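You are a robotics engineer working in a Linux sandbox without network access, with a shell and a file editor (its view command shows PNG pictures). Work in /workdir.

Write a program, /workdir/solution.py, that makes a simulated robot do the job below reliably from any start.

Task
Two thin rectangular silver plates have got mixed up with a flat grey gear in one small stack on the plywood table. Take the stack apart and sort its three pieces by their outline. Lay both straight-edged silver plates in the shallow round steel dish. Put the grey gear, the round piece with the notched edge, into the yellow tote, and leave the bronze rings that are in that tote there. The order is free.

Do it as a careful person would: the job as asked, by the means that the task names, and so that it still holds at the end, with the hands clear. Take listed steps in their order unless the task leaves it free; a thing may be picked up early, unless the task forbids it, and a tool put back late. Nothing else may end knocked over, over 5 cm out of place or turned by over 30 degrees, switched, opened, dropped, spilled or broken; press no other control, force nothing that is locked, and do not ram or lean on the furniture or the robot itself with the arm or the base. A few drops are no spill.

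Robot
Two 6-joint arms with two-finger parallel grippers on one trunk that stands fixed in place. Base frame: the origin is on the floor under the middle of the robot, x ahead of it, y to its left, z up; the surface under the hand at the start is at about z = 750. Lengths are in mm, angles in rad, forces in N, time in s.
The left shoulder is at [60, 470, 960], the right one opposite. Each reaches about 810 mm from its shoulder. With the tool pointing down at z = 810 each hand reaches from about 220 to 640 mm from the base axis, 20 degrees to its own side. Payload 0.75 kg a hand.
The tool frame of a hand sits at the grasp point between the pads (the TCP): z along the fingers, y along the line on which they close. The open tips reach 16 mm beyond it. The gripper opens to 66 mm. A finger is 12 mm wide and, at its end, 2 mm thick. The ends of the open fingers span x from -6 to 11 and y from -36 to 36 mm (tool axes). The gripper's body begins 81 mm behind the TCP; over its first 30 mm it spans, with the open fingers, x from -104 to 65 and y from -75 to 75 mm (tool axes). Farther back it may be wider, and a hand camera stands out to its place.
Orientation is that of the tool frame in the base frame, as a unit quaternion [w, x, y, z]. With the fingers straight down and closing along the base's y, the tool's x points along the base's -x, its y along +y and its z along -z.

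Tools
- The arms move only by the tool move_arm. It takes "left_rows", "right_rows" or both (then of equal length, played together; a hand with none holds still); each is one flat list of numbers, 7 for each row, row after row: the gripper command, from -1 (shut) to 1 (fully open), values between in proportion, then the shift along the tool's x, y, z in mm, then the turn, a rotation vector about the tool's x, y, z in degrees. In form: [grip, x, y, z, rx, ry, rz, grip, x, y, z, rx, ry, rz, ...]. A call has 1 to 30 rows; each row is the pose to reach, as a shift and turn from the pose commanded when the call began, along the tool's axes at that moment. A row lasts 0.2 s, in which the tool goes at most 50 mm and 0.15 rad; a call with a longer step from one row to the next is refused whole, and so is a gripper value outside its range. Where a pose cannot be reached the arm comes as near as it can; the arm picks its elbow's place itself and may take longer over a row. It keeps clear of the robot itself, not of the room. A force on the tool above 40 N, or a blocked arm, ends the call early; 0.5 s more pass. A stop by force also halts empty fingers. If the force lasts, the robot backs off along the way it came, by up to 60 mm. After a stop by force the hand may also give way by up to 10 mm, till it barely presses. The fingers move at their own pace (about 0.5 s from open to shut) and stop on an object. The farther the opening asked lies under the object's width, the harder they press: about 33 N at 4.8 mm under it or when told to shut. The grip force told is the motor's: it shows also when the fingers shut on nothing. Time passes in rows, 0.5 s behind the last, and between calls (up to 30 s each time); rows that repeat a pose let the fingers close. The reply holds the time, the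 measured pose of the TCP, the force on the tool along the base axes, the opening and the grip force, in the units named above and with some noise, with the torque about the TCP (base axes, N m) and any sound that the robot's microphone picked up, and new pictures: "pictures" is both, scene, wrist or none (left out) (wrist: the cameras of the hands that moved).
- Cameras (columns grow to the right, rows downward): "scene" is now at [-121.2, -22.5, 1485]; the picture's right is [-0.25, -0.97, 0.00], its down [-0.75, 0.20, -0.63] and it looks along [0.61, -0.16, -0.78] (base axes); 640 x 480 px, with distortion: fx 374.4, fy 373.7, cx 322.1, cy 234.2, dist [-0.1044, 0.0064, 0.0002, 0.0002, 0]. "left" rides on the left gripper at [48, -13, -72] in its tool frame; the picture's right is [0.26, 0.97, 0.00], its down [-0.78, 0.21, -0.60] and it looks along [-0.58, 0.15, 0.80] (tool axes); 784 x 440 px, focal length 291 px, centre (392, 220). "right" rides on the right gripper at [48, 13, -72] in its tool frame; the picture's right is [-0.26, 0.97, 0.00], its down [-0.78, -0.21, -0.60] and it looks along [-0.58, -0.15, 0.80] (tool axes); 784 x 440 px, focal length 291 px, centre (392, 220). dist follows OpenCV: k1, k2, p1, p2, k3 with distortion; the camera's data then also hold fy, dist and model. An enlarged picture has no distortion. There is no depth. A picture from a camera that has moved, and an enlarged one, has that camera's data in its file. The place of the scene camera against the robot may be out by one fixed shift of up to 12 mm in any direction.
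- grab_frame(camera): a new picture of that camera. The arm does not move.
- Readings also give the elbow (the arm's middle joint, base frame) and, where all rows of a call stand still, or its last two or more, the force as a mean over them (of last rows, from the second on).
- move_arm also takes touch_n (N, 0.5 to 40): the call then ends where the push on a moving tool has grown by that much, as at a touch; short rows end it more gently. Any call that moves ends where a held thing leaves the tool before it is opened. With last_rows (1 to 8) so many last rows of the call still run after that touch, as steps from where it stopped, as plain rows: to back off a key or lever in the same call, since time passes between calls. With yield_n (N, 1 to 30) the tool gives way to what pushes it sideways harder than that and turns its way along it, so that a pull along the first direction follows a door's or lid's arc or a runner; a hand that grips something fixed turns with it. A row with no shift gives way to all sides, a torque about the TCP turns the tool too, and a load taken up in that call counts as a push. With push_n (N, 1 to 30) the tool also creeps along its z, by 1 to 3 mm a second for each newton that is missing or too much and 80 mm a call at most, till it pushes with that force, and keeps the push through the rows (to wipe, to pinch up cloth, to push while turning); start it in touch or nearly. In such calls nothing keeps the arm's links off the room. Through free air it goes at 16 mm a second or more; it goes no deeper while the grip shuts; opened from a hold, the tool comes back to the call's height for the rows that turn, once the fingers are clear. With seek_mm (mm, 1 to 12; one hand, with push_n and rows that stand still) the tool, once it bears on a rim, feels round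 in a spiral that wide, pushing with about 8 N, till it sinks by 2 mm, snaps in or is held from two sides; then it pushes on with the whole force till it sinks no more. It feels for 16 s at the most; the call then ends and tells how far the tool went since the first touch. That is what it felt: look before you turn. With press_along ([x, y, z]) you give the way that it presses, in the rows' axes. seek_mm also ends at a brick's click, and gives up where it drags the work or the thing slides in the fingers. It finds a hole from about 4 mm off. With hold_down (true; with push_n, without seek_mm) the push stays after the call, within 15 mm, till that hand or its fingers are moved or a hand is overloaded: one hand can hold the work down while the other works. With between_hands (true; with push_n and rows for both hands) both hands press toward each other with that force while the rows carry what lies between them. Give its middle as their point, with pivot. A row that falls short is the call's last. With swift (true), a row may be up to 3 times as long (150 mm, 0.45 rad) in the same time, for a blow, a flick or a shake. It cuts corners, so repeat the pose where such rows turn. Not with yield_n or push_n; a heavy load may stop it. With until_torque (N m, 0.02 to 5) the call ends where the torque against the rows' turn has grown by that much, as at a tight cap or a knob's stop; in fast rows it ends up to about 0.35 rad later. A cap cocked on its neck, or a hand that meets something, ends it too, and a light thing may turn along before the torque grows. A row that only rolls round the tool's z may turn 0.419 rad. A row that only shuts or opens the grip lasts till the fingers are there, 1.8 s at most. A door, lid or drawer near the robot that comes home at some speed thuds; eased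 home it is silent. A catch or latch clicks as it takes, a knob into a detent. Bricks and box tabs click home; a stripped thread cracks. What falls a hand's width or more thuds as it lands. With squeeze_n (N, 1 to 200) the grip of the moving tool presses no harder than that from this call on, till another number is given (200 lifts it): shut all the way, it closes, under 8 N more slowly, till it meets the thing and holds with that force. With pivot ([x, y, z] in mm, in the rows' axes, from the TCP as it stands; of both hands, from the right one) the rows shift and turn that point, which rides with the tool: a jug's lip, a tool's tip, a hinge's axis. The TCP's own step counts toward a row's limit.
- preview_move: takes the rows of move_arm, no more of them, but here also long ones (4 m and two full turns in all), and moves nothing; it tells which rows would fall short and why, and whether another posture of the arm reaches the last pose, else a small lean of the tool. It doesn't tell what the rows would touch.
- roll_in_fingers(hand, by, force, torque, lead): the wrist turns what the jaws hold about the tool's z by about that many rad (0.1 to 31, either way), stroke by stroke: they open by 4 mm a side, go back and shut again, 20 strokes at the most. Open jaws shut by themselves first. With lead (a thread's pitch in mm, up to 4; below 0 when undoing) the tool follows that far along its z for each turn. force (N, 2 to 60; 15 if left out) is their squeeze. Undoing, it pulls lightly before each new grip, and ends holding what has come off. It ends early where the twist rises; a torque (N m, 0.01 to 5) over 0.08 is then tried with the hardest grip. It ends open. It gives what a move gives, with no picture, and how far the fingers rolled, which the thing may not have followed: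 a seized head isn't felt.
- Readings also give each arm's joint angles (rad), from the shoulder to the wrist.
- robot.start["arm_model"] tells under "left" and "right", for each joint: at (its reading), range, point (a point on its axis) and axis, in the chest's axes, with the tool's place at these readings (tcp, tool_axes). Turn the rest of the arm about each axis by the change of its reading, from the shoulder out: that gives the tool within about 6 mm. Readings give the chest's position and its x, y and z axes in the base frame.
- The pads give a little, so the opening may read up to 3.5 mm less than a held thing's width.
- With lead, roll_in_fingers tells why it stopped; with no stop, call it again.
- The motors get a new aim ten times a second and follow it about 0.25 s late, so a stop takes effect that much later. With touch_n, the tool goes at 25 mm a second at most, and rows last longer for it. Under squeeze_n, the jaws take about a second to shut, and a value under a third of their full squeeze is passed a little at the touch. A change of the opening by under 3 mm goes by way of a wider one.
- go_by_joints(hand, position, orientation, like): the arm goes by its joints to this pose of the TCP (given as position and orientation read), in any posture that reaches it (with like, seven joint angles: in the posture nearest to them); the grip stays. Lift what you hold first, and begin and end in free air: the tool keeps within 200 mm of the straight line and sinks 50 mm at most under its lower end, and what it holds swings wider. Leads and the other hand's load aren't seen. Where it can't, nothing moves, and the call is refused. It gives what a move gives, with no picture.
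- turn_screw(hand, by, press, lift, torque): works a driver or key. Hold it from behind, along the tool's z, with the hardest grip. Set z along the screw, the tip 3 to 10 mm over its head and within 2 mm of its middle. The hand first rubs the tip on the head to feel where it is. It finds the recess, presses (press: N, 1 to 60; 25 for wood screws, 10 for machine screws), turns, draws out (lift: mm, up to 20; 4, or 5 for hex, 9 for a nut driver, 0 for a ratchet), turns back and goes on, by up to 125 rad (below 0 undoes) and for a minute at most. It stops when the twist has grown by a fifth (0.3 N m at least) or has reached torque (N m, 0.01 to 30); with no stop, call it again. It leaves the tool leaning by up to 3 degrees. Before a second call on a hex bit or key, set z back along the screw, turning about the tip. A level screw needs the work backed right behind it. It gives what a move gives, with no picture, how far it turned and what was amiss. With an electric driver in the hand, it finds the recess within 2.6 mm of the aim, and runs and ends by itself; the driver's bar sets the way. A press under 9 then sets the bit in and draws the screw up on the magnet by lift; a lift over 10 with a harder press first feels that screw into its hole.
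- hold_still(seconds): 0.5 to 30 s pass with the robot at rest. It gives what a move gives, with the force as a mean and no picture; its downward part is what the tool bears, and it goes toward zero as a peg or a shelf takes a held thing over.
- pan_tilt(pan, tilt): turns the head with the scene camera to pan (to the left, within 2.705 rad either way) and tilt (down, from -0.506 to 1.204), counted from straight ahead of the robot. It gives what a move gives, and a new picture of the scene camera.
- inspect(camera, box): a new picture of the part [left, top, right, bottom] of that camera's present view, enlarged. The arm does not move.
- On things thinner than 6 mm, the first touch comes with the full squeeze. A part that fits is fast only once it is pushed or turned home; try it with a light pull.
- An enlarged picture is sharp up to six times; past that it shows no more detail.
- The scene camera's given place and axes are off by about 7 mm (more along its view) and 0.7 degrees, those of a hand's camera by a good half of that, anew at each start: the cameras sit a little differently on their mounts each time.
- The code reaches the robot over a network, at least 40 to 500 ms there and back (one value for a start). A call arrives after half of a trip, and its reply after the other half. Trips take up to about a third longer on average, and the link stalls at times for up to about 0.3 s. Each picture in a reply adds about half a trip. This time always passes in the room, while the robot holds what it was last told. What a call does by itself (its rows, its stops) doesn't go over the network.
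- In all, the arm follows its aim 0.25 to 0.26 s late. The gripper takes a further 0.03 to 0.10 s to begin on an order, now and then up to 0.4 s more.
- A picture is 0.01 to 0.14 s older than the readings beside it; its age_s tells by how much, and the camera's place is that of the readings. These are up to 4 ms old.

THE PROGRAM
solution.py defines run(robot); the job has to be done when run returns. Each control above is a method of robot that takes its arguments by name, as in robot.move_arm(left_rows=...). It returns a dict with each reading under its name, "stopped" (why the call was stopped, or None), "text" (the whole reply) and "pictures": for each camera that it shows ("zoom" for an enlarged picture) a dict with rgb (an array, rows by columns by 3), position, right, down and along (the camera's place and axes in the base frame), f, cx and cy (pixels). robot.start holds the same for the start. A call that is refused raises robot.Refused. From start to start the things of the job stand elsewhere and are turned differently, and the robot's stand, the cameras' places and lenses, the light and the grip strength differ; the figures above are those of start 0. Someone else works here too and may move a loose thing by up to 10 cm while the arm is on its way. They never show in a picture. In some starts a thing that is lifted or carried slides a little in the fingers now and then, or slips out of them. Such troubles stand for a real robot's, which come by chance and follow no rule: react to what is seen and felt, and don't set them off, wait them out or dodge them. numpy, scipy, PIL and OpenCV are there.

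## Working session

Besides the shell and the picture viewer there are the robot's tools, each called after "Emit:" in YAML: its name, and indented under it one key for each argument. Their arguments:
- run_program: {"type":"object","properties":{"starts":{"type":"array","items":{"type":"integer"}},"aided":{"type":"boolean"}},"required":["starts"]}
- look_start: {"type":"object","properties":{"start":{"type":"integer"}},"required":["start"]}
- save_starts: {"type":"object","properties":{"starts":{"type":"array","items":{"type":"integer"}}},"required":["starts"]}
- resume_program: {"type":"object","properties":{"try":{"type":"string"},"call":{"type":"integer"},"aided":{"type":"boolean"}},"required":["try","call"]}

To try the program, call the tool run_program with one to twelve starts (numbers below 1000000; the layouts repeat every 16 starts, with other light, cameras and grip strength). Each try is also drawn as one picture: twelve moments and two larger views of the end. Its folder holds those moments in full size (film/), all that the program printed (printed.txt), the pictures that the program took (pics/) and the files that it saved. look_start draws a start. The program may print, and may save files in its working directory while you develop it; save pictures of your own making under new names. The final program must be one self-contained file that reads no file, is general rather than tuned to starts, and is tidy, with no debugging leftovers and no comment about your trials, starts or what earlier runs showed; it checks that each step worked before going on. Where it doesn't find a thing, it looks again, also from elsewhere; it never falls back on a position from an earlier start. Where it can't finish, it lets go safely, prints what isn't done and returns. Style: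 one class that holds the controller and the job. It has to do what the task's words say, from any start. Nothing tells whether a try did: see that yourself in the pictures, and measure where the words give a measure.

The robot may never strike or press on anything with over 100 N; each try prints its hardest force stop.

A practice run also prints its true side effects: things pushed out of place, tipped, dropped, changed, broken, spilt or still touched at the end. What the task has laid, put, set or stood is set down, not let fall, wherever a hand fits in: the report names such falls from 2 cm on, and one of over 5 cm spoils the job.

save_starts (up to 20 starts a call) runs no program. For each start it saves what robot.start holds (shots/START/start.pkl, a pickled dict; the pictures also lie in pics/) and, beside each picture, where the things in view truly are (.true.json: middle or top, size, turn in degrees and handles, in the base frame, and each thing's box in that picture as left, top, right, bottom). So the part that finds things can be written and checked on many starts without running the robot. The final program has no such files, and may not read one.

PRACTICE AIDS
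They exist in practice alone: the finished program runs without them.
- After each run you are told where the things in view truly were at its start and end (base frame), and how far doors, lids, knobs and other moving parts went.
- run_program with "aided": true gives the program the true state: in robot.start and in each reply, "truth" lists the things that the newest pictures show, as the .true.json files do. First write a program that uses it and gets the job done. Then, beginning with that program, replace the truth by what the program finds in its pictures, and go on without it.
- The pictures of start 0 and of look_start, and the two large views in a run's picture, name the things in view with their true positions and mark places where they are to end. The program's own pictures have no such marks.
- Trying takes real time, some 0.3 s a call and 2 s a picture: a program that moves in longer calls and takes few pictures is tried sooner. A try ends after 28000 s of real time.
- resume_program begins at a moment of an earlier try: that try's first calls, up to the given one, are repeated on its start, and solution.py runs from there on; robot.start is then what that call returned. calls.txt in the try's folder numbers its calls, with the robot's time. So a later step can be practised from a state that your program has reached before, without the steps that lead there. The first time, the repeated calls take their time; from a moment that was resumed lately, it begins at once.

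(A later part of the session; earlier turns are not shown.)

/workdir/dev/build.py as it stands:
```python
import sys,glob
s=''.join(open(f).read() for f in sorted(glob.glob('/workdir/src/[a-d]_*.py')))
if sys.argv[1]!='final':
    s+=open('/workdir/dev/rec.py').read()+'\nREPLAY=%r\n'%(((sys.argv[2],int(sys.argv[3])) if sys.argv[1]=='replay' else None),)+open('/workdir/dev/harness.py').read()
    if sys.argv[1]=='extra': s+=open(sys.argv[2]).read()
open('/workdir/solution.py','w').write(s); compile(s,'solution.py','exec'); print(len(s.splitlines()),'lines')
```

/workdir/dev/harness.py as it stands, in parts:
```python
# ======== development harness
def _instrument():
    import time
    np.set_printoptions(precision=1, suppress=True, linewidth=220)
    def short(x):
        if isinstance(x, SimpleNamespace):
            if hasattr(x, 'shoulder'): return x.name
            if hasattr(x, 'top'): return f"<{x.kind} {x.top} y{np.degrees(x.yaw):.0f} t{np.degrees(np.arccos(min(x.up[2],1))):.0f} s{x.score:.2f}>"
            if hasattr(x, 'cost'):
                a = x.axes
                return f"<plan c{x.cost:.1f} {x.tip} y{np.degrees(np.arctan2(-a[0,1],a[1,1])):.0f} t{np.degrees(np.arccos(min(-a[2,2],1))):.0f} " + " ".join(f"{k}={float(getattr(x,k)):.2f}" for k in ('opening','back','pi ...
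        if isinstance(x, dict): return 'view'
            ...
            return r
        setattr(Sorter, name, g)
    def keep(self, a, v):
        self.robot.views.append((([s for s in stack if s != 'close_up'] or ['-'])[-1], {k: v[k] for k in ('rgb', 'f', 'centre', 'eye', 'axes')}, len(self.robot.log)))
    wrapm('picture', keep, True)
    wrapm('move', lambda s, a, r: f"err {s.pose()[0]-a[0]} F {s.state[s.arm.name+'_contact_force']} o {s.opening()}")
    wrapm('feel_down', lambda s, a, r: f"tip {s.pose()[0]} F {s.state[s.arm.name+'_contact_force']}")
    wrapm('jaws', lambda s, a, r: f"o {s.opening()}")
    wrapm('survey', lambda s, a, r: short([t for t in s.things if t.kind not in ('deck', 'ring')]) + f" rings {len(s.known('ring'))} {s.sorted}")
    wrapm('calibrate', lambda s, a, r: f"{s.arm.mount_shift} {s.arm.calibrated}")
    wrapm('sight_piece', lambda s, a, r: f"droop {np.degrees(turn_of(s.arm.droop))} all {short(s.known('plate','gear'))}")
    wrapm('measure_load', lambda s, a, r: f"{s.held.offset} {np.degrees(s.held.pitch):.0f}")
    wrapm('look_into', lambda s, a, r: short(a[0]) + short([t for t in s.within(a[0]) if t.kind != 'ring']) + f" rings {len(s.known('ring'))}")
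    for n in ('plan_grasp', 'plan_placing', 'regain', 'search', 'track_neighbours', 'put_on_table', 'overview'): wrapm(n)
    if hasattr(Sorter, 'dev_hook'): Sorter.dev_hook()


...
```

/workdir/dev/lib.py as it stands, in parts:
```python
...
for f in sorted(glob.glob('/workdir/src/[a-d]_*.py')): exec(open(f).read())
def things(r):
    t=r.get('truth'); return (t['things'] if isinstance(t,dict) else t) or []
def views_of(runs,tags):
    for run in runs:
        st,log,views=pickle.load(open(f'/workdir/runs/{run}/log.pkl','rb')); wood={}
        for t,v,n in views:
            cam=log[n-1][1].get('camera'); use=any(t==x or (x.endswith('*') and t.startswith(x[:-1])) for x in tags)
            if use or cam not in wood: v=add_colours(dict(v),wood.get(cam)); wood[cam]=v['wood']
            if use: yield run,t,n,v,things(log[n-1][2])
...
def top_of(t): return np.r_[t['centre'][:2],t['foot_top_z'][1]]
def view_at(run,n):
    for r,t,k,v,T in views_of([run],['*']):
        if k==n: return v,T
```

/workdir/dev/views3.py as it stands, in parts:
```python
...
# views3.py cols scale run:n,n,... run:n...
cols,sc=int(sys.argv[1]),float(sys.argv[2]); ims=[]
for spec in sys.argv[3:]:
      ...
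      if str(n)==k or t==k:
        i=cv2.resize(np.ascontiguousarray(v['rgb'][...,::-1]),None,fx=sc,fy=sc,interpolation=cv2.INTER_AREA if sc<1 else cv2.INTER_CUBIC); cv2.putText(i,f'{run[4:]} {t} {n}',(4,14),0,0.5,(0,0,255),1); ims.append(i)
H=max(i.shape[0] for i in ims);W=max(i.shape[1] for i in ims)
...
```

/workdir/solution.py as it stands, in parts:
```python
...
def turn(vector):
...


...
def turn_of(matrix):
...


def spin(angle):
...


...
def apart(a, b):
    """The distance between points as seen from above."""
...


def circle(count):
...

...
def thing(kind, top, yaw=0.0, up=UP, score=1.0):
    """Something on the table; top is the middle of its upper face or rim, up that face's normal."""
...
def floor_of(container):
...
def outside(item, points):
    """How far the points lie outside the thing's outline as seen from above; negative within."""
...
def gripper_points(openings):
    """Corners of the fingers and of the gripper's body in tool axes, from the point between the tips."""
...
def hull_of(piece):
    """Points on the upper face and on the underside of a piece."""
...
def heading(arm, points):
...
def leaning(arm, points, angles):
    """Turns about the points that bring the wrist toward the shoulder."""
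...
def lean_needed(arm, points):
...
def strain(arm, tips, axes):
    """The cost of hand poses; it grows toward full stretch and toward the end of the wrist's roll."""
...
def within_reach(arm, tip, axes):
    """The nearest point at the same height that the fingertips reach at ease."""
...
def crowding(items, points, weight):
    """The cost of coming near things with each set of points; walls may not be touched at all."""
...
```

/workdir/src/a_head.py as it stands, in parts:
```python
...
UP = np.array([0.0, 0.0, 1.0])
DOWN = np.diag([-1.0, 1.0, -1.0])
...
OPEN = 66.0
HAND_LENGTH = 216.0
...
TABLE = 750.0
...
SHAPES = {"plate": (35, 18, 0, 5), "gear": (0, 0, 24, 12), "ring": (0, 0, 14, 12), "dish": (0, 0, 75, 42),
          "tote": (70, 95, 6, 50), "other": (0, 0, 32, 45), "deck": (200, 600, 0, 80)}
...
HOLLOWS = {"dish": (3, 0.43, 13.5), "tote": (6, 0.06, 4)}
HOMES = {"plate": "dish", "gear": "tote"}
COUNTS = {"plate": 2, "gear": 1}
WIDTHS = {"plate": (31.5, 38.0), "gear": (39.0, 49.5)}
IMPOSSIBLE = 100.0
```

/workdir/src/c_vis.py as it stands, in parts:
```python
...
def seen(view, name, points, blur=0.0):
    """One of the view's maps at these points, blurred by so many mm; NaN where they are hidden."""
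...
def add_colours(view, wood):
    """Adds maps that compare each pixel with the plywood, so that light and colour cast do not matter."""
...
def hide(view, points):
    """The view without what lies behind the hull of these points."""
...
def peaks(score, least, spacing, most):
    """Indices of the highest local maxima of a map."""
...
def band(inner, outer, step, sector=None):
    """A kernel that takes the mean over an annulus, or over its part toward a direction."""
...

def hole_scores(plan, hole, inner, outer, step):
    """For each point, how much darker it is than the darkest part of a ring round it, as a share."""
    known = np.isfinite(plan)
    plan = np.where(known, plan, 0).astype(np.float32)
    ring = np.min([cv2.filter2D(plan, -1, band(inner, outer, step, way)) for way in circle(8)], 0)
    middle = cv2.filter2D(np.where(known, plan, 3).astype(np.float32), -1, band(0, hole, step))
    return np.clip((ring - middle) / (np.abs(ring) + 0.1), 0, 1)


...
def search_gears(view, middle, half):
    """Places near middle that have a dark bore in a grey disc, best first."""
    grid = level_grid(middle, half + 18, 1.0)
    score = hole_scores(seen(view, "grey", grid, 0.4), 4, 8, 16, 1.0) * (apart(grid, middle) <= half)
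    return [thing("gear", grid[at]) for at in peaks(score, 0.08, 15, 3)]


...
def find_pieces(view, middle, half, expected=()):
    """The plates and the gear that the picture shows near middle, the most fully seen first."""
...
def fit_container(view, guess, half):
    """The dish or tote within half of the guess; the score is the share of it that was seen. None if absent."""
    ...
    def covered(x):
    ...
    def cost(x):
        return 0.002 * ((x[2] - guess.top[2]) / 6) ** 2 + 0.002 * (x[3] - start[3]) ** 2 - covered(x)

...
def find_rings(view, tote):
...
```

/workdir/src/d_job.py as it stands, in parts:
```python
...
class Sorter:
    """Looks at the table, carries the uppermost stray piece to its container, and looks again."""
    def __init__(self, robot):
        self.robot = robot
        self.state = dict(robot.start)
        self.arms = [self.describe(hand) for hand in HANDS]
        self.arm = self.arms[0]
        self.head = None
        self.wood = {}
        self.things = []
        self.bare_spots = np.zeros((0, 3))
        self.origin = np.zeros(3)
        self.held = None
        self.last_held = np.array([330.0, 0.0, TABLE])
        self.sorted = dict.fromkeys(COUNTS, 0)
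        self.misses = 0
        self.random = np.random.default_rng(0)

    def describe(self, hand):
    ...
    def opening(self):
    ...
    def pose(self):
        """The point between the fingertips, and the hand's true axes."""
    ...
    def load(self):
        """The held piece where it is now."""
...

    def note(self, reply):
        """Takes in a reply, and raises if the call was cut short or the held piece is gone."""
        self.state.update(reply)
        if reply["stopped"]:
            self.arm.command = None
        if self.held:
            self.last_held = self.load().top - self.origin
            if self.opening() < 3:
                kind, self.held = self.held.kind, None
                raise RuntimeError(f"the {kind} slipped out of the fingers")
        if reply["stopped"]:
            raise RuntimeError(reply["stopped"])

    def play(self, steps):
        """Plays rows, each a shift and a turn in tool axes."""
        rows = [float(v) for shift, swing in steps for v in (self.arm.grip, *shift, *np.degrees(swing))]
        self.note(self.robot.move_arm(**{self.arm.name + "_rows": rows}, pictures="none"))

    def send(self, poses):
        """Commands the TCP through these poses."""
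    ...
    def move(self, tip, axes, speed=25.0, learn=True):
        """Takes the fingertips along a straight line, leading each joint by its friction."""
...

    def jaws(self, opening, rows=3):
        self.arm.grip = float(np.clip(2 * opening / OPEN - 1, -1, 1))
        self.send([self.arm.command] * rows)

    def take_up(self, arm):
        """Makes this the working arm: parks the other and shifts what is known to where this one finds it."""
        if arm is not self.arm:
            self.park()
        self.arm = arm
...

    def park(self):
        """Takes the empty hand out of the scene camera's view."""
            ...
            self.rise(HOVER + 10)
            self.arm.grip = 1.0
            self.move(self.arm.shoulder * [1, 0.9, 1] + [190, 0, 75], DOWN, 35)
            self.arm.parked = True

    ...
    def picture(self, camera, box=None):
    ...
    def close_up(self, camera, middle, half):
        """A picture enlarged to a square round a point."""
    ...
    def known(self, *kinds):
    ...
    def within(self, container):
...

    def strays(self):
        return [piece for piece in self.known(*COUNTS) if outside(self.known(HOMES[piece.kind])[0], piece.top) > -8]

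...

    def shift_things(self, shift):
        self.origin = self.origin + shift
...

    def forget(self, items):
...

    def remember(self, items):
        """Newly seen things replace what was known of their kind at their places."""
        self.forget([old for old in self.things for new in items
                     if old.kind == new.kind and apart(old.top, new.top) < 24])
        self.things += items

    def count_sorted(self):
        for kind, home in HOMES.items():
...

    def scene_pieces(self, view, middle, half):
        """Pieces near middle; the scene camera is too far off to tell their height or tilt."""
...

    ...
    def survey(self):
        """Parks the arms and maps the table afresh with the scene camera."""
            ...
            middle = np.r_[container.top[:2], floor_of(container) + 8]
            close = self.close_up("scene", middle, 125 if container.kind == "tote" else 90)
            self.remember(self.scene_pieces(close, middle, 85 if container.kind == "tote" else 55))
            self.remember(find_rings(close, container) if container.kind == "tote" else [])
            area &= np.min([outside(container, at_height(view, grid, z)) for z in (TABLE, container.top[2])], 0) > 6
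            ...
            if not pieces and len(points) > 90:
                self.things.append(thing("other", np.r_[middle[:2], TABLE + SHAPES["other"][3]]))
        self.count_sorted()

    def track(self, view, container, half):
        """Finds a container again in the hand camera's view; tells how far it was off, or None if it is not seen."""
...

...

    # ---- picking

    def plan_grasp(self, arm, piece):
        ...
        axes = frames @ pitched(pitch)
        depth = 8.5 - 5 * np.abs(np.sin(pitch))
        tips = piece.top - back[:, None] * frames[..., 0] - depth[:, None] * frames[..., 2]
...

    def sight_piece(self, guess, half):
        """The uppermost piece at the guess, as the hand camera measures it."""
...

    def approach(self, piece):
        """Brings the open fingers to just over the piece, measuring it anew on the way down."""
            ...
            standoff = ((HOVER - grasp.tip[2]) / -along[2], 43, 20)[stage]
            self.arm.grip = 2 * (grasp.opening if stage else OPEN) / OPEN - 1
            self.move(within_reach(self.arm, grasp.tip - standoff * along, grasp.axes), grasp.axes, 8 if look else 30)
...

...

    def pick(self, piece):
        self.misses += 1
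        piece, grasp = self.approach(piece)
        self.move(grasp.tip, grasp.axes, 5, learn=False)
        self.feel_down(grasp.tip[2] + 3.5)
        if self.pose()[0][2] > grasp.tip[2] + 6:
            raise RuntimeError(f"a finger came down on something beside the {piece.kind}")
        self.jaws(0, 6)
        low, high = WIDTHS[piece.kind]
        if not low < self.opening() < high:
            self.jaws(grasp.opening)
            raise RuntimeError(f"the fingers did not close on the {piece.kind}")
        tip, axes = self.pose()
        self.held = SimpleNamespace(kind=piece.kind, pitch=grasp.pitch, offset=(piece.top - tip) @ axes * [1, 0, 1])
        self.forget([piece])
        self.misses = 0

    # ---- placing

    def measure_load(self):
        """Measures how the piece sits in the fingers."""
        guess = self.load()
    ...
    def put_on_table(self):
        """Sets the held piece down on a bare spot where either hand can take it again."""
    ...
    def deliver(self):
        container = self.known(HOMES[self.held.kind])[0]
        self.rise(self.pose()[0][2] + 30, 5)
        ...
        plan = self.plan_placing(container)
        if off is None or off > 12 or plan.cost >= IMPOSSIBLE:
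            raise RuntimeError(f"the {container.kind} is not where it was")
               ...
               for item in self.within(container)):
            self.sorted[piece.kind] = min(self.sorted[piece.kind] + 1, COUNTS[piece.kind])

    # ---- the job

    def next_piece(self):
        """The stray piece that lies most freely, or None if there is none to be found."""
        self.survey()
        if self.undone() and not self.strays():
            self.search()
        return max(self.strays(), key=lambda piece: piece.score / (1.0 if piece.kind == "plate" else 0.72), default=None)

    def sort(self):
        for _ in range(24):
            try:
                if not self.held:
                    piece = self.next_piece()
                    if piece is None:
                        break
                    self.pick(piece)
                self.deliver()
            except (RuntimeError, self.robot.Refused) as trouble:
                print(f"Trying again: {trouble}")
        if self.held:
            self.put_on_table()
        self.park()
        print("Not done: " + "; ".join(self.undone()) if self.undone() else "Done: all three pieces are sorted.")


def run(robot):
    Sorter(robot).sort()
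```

View /workdir/m0.png

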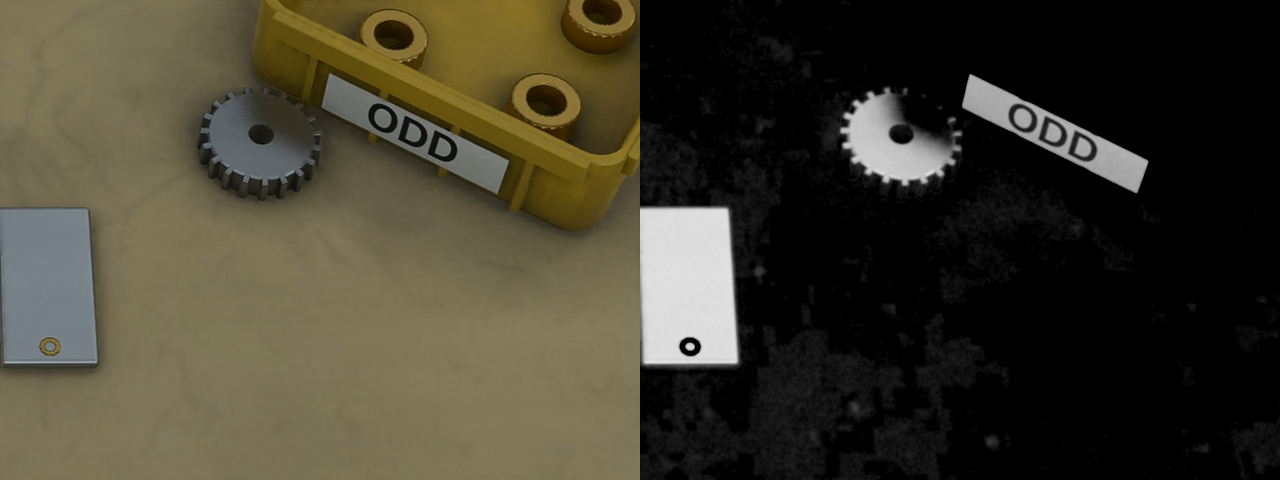

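```bash
cd /workdir; python3 - <<'E'
p='src/c_vis.py'; s=open(p).read()
s=s.replace('''def hole_scores(plan, hole, inner, outer, step):
    """For each point, how much darker it is than the darkest part of a ring round it, as a share."""''','''def hole_scores(plan, hole, inner, outer, step, spare=0):
    """For each point, how much darker it is than a ring round it; so many eighths of that may be dark too."""''')
s=s.replace('''    ring = np.min([cv2.filter2D(plan, -1, band(inner, outer, step, way)) for way in circle(8)], 0)
''','''    sectors = np.sort([cv2.filter2D(plan, -1, band(inner, outer, step, way)) for way in circle(8)], 0)
    ring = sectors[:spare + 1].mean(0)
''')
s=s.replace('''    score = hole_scores(seen(view, "grey", grid, 0.4), 4, 8, 16, 1.0) * (apart(grid, middle) <= half)
    return [thing("gear", grid[at]) for at in peaks(score, 0.08, 15, 3)]''','''    plan = np.maximum(seen(view, "grey", grid, 0.4), 0)
    score = hole_scores(plan, 4, 8, 16, 1.0, 3) * (apart(grid, middle) <= half)
    return [thing("gear", grid[at]) for at in peaks(score, 0.08, 15, 4)]''')
s=s.replace("0.002 * ((x[2] - guess.top[2]) / 6) ** 2 + 0.002 * (x[3] - start[3]) ** 2 - covered(x)","0.002 * ((x[2] - guess.top[2]) / 4) ** 2 + 0.02 * (x[3] - start[3]) ** 2 - covered(x)")
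open(p,'w').write(s)

p='src/a_head.py'; s=open(p).read()
s=s.replace('IMPOSSIBLE = 100.0\n','GRIP_DEPTHS = {"plate": 9.5, "gear": 11.0}\nIMPOSSIBLE = 100.0\n')
open(p,'w').write(s)

p='src/d_job.py'; s=open(p).read()
def rep(a,b):
    global s
    assert s.count(a)==1,(s.count(a),a); s=s.replace(a,b)
def between(a,b,new):
    global s
    i=s.index(a); j=s.index(b,i); s=s[:i]+new+s[j:]
rep('''        self.sorted = dict.fromkeys(COUNTS, 0)
        self.misses = 0
        self.random = np.random.default_rng(0)
''','''        self.laid = {kind: [] for kind in COUNTS}
        self.reseats = dict.fromkeys(COUNTS, 0)
        self.failures = []
        self.sweeps = 0
''')
between('    def note(self','    def play(','''    def note(self, reply):
        """Takes in a reply, and raises if the call was cut short or the held piece is gone."""
        self.state.update(reply)
        trouble = reply["stopped"]
        if self.held and self.opening() < 3:
            trouble = f"the {self.held.kind} slipped out of the fingers"
            self.reseats[self.held.kind], self.held = 3, None
        if self.held:
            self.last_held = self.load().top - self.origin
        if trouble:
            self.arm.command = None
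            if not self.held:
                self.aim_jaws(self.opening() + 6)
            raise RuntimeError(trouble)

''')
between('    def jaws(self','    def take_up','''    def aim_jaws(self, opening):
        self.arm.grip = float(np.clip(2 * opening / OPEN - 1, -1, 1))

    def jaws(self, opening, rows=3):
        self.aim_jaws(opening)
        self.send([self.arm.command] * rows)

''')
rep("            self.arm.grip = 1.0\n","            self.aim_jaws(OPEN)\n")
rep("self.arm.grip = 2 * (grasp.opening if stage else OPEN) / OPEN - 1","self.aim_jaws(grasp.opening if stage else OPEN)")
between('    def strays(self','    def shift_things','''    def home(self, kind):
        return self.known(HOMES[kind])[0]

    def at_home(self, kind):
        return [item for item in self.within(self.home(kind)) if item.kind == kind and item.score > SURE[kind]]

    def missing(self, kind):
        return max(COUNTS[kind] - max(len(self.laid[kind]), len(self.at_home(kind))), 0)

    def strays(self):
        """Pieces outside their container, and such as fell into it and are yet to be laid down properly."""
        pieces = [piece for piece in self.known(*COUNTS) if outside(self.home(piece.kind), piece.top) > -8]
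        for kind, laid in self.laid.items():
            if self.reseats[kind] and len(self.at_home(kind)) > len(laid):
                places = np.reshape(laid, (-1, 3)) + self.home(kind).top
                pieces.append(max(self.at_home(kind), key=lambda piece: apart(places, piece.top).sum()))
        return pieces

    def ground(self, point):
        """The height of the table, or of a container's floor, at a point."""
        return max([TABLE] + [floor_of(item) for item in self.known(*HOLLOWS) if outside(item, point) < 0])

''')
between('    def remember(self','    def scene_pieces','''    def remember(self, items):
        """Newly seen things replace what was known of their kind, or not recognised, at their places."""
        self.forget([old for old in self.things for new in items
                     if apart(old.top, new.top) < {new.kind: 24, "other": 36}.get(old.kind, 0)])
        self.things += items

''')
rep('''                self.things.append(thing("other", np.r_[middle[:2], TABLE + SHAPES["other"][3]]))
        self.count_sorted()
''','''                self.things.append(thing("other", np.r_[middle[:2], TABLE + SHAPES["other"][3]]))
''')
between('    def track(self','    # ---- picking','''    def displace(self, container, about, shift, swing):
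        for item in [*self.within(container), container]:
            item.top, item.yaw = about + shift * [1, 1, 0] + spin(swing) @ (item.top - about), item.yaw + swing

    def track(self, view, container, half):
        """Finds a container again in the hand camera's view; tells how far it was off, or None if it is not seen."""
        before, found = container.top, fit_container(view, container, half)
        if found is None:
            return None
        self.displace(container, before, found.top - before, found.yaw - container.yaw)
        if container.kind == "tote":
            rings = find_rings(view, container)
            pairs = np.array([(old.top, new.top) for old in self.known("ring") for new in rings
                              if apart(old.top, new.top) < 27])
            if len(pairs) > 1:
                about, goal = pairs.mean(0)
                old, new = ((pairs - [about, goal]) @ [1, 1j, 0]).T
                self.displace(container, about, goal - about, np.angle(np.vdot(old, new)))
            self.remember(rings)
        return apart(container.top, before)

    def look_into(self, container):
        """Measures a container and what is in it with the hand camera; returns as track does."""
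        view = self.picture(self.arm.name)
        if self.held:
            piece = self.load()
            view = hide(view, piece.top + (hull_of(piece) - piece.top) * 1.1)
        off = self.track(view, container, 130)
        if off is not None:
            self.remember(find_pieces(view, np.r_[container.top[:2], floor_of(container) + 8], SPANS[container.kind]))
        return off

    def search(self):
        """Looks over the table with the hand cameras, first where a piece was last held, till a stray one turns up."""
        likely = [item.top - self.origin for item in self.known("other", *HOLLOWS)] + [self.last_held]
        grid = [np.array([x, y, TABLE]) for x in (250, 360, 470, 580) for y in range(-300, 301, 120)]
        places = [(apart(place, self.last_held) * weight, place) for group, weight in ((likely, 0.3), (grid, 1))
                  for place in group]
        for _, place in sorted(places, key=lambda pair: pair[0]):
            self.take_up(min(self.arms, key=lambda arm: apart(place, arm.shoulder)))
            arm, middle = self.arm, np.r_[(place + self.origin)[:2], TABLE + 12]
            axes = leaning(arm, middle, min(lean_needed(arm, middle), 0.6)) @ spin(heading(arm, middle)) @ DOWN
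            self.move(within_reach(arm, middle - 135 * axes[:, 2] + 25 * axes[:, 0], axes), axes)
            self.remember(find_pieces(self.close_up(arm.name, middle, 110), middle, 85))
            if self.strays() or not any(map(self.missing, COUNTS)):
                return
        self.sweeps += 1

''')
rep('''            close = self.close_up("scene", middle, 125 if container.kind == "tote" else 90)
            self.remember(self.scene_pieces(close, middle, 85 if container.kind == "tote" else 55))
''','''            close = self.close_up("scene", middle, SPANS[container.kind] + 35)
            self.remember(self.scene_pieces(close, middle, SPANS[container.kind]))
''')
between('        depth = 8.5 - 5','    def sight_piece','''        depth = GRIP_DEPTHS[piece.kind] - 5 * np.abs(np.sin(pitch))
        tips = piece.top - back[:, None] * frames[..., 0] - depth[:, None] * frames[..., 2]
        fingers = np.array([gripper_points([wide, WIDTHS[piece.kind][1] - 2]) for wide in choices[2]])
        points = tips[:, None] + fingers[1 * (opening != choices[2][0])] @ axes.transpose(0, 2, 1)
        ground, lowest = self.ground(piece.top), hull_of(piece)[:, 2].min()
        ground = lowest if lowest < ground + 6 else ground
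        short = np.maximum(ground - 1.5 - points[..., 2].min(1), 0) / piece.up[2]
        tips, points = tips + short[:, None] * piece.up, points + short[:, None, None] * piece.up
        others = [item for item in self.things if item is not piece]
        beyond = np.maximum(lean_needed(arm, self.home(piece.kind).top) - back / HAND_LENGTH - pitch, 0)
        cost = (strain(arm, tips, axes) + crowding(others, points, 10) + (pitch / 0.26) ** 2 + 0.1 * short ** 2
                + np.minimum(beyond / 0.2, 5) ** 2 + 0.3 * (choices[2][0] - opening) + 0.1 * (back.max() - back))
        if arm is self.arm and not arm.parked:
            cost += np.minimum(4 * np.linalg.norm(axes - self.pose()[1], axis=(1, 2)), 2)
        failures = self.failures_at(piece)
        cost += np.random.default_rng(failures).random(len(cost)) * 3 * np.clip(failures - 1, 0, 3)
        k = cost.argmin()
        return SimpleNamespace(cost=cost[k], tip=tips[k], axes=axes[k], opening=opening[k], pitch=pitch[k],
                               depth=depth[k] - short[k], back=back[k])

    def failures_at(self, piece):
        return sum(apart(place, piece.top - self.origin) < 35 for place in self.failures)

''')
between('    def pick(self','    # ---- placing','''    def pick(self, piece):
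        piece, grasp = self.approach(piece)
        self.move(grasp.tip, grasp.axes, 5, learn=False)
        short = self.pose()[0][2] - grasp.tip[2]
        if short > max(grasp.depth - 2, 4):
            raise RuntimeError(f"a finger came down on something at the {piece.kind}")
        if short > 2:
            position, axes = self.arm.command
            self.send([(position + UP * (short - 1.5), axes)] * 2)
        self.jaws(0, 6)
        low, high = WIDTHS[piece.kind]
        if not low < self.opening() < high:
            self.jaws(grasp.opening)
            raise RuntimeError(f"the fingers did not close on the {piece.kind}")
        tip, axes = self.pose()
        self.held = SimpleNamespace(kind=piece.kind, pitch=grasp.pitch, offset=(piece.top - tip) @ axes * [1, 0, 1])
        self.forget([piece])
        self.laid[piece.kind] = [place for place in self.laid[piece.kind]
                                 if apart(place + self.home(piece.kind).top, piece.top) > 12]

''')
rep("container = self.known(HOMES[self.held.kind])[0]","container = self.home(self.held.kind)")
rep("off is None or off > 12 or","off is None or off > 25 or")
rep("            self.sorted[piece.kind] = min(self.sorted[piece.kind] + 1, COUNTS[piece.kind])\n","            self.laid[piece.kind].append(piece.top - container.top)\n")
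between('    def next_piece','def run(robot)','''    def next_piece(self):
        """The stray piece that lies most freely, or None if there is none to be found."""
        self.survey()
        if any(map(self.missing, COUNTS)) and not self.strays():
            self.search()
        return max(self.strays(), default=None,
                   key=lambda piece: piece.score / (1.0 if piece.kind == "plate" else 0.72) - 0.1 * self.failures_at(piece))

    def sort(self):
        for _ in range(ROUNDS):
            try:
                if not self.held:
                    piece = self.next_piece()
                    if piece is None:
                        break
                    if outside(self.home(piece.kind), piece.top) < -8:
                        self.reseats[piece.kind] -= 1
                    self.failures.append(piece.top - self.origin)
                    self.pick(piece)
                    self.failures.pop()
                self.deliver()
            except (RuntimeError, self.robot.Refused) as trouble:
                print(f"Trying again: {trouble}")
        if self.held:
            self.put_on_table()
        self.park()
        undone = [f"{self.missing(kind)} {kind} not seen in the {HOMES[kind]}" for kind in COUNTS if self.missing(kind)]
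        print("Not done: " + "; ".join(undone) if undone else "Done: all three pieces are sorted.")


''')
open(p,'w').write(s)
p='src/a_head.py'; s=open(p).read()
s+='SURE = {"plate": 0.68, "gear": 0.35}\nSPANS = {"dish": 58, "tote": 88}\nROUNDS = 24\n'
open(p,'w').write(s)

p='dev/harness.py'; s=open(p).read()
s=s.replace("def _instrument():\n    import time\n","""import builtins
_trace = open('trace.txt', 'w')
def print(*a):
    builtins.print(*a, file=_trace, flush=True)
    if str(a[0]).startswith(('Done', 'Not done', 'CRASH')): builtins.print(*a)
def _instrument():
""").replace("{s.sorted}","laid {[len(v) for v in s.laid.values()]}")
open(p,'w').write(s)
E
cat > dev/chaos.py <<'E'


ROUNDS = 16
def _hook():
    carry = Sorter.carry_to
    def carry_to(self, plan, back=0.0):
        if not hasattr(self, 'drops'):
            self.drops = {'plate': 0, 'gear': 0}; self.rng = np.random.default_rng(int(abs(self.state['left_position'][0] * 1000 + self.head['eye'][0] * 77)) + 5)
        kind = self.held.kind; home = self.home(kind); tip, axes = self.pose()
        if self.drops[kind] >= (3 if kind == 'plate' else 2) or outside(home, tip) < 0 or outside(home, plan.tip) > 0: return carry(self, plan, back)
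        self.drops[kind] += 1
        want = self.rng.uniform(-45, 25); move = self.move; calls = []
        def cut(t, a, speed=25.0, learn=True):
            if speed != 18: return move(t, a, speed, learn)
            t0, a0 = self.pose(); w = turn_of(a @ a0.T)
            for u in np.linspace(0, 1, 60):
                tt, aa = t0 + u * (t - t0), turn(w * u) @ a0
                if outside(home, tt + aa @ self.held.offset) < want: break
            move(tt, aa, speed); self.jaws(self.opening() + 14, 2); self.jaws(0, 4)
        self.move = cut
        try: carry(self, plan, back)
        finally:
            del self.move
            self.robot.hold_still(seconds=1.0); self.picture('scene'); T = self.robot.log[-1][2].get('truth') or []; T = T['things'] if isinstance(T, dict) else T
            print('DROP', kind, f'want {want:.0f} #{len(self.robot.log)}', [(t['centre'], t['tilt'], t['yaw']) for t in T if t['name'] == ('lot plate' if kind == 'plate' else 'spur gear')], [t['centre'] for t in T if t['name'] == ('steel parts dish' if kind == 'plate' else 'odd parts tote')])
    Sorter.carry_to = carry_to
Sorter.dev_hook = staticmethod(_hook)
E
cat > dev/t12.py <<'E'
exec(open('/workdir/dev/lib.py').read())
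v,T=view_at('011_start10',66); print(find_pieces(v,np.array([418.5,-136.5,764]),30))
E
python3 dev/t12.py; python3 dev/t10.py | grep tote | cut -c1-100; python3 dev/build.py extra dev/chaos.py; python3 -m pyflakes solution.py 2>/dev/null | head
```

```text
[namespace(kind='gear', top=array([ 414.1, -137. ,  767.5]), yaw=0.0, up=array([-0.1, -0. ,  1. ]), score=np.float64(0.49474777947370613))]
start9 after_gear tote 1 [('gear', 1.0, '[ 3.6  1.5 -0.7]')] 0.4
start9 end2 tote 1 [] 0.3
start13 end2 tote 0 [] 0.3
start5 end2 tote 0 [] 0.3
start14 after_gear tote 1 [('gear', 1.0, '[0.8 0.2 1.5]')] 0.4
start14 end2 tote 1 [('gear', 0.7, '[-7.2 -2.8  3.8]')] 0.3
start4 after_gear tote 2 [('gear', 0.95, '[0.7 1.3 1.4]')] 0.3
start4 end2 tote 2 [('gear', 0.72, '[ -3.3 -14.7   6.5]')] 0.3
start7 after_gear tote 1 [('gear', 1.0, '[2.2 5.2 1.2]')] 0.3
start7 end2 tote 1 [('gear', 0.57, '[1.8 8.3 3.7]')] 0.2
start11 end2 tote 0 [] 0.2
start2 after_gear tote 1 [('gear', 1.0, '[ 2.9 -0.5  1.6]')] 0.3
1302 lines
```

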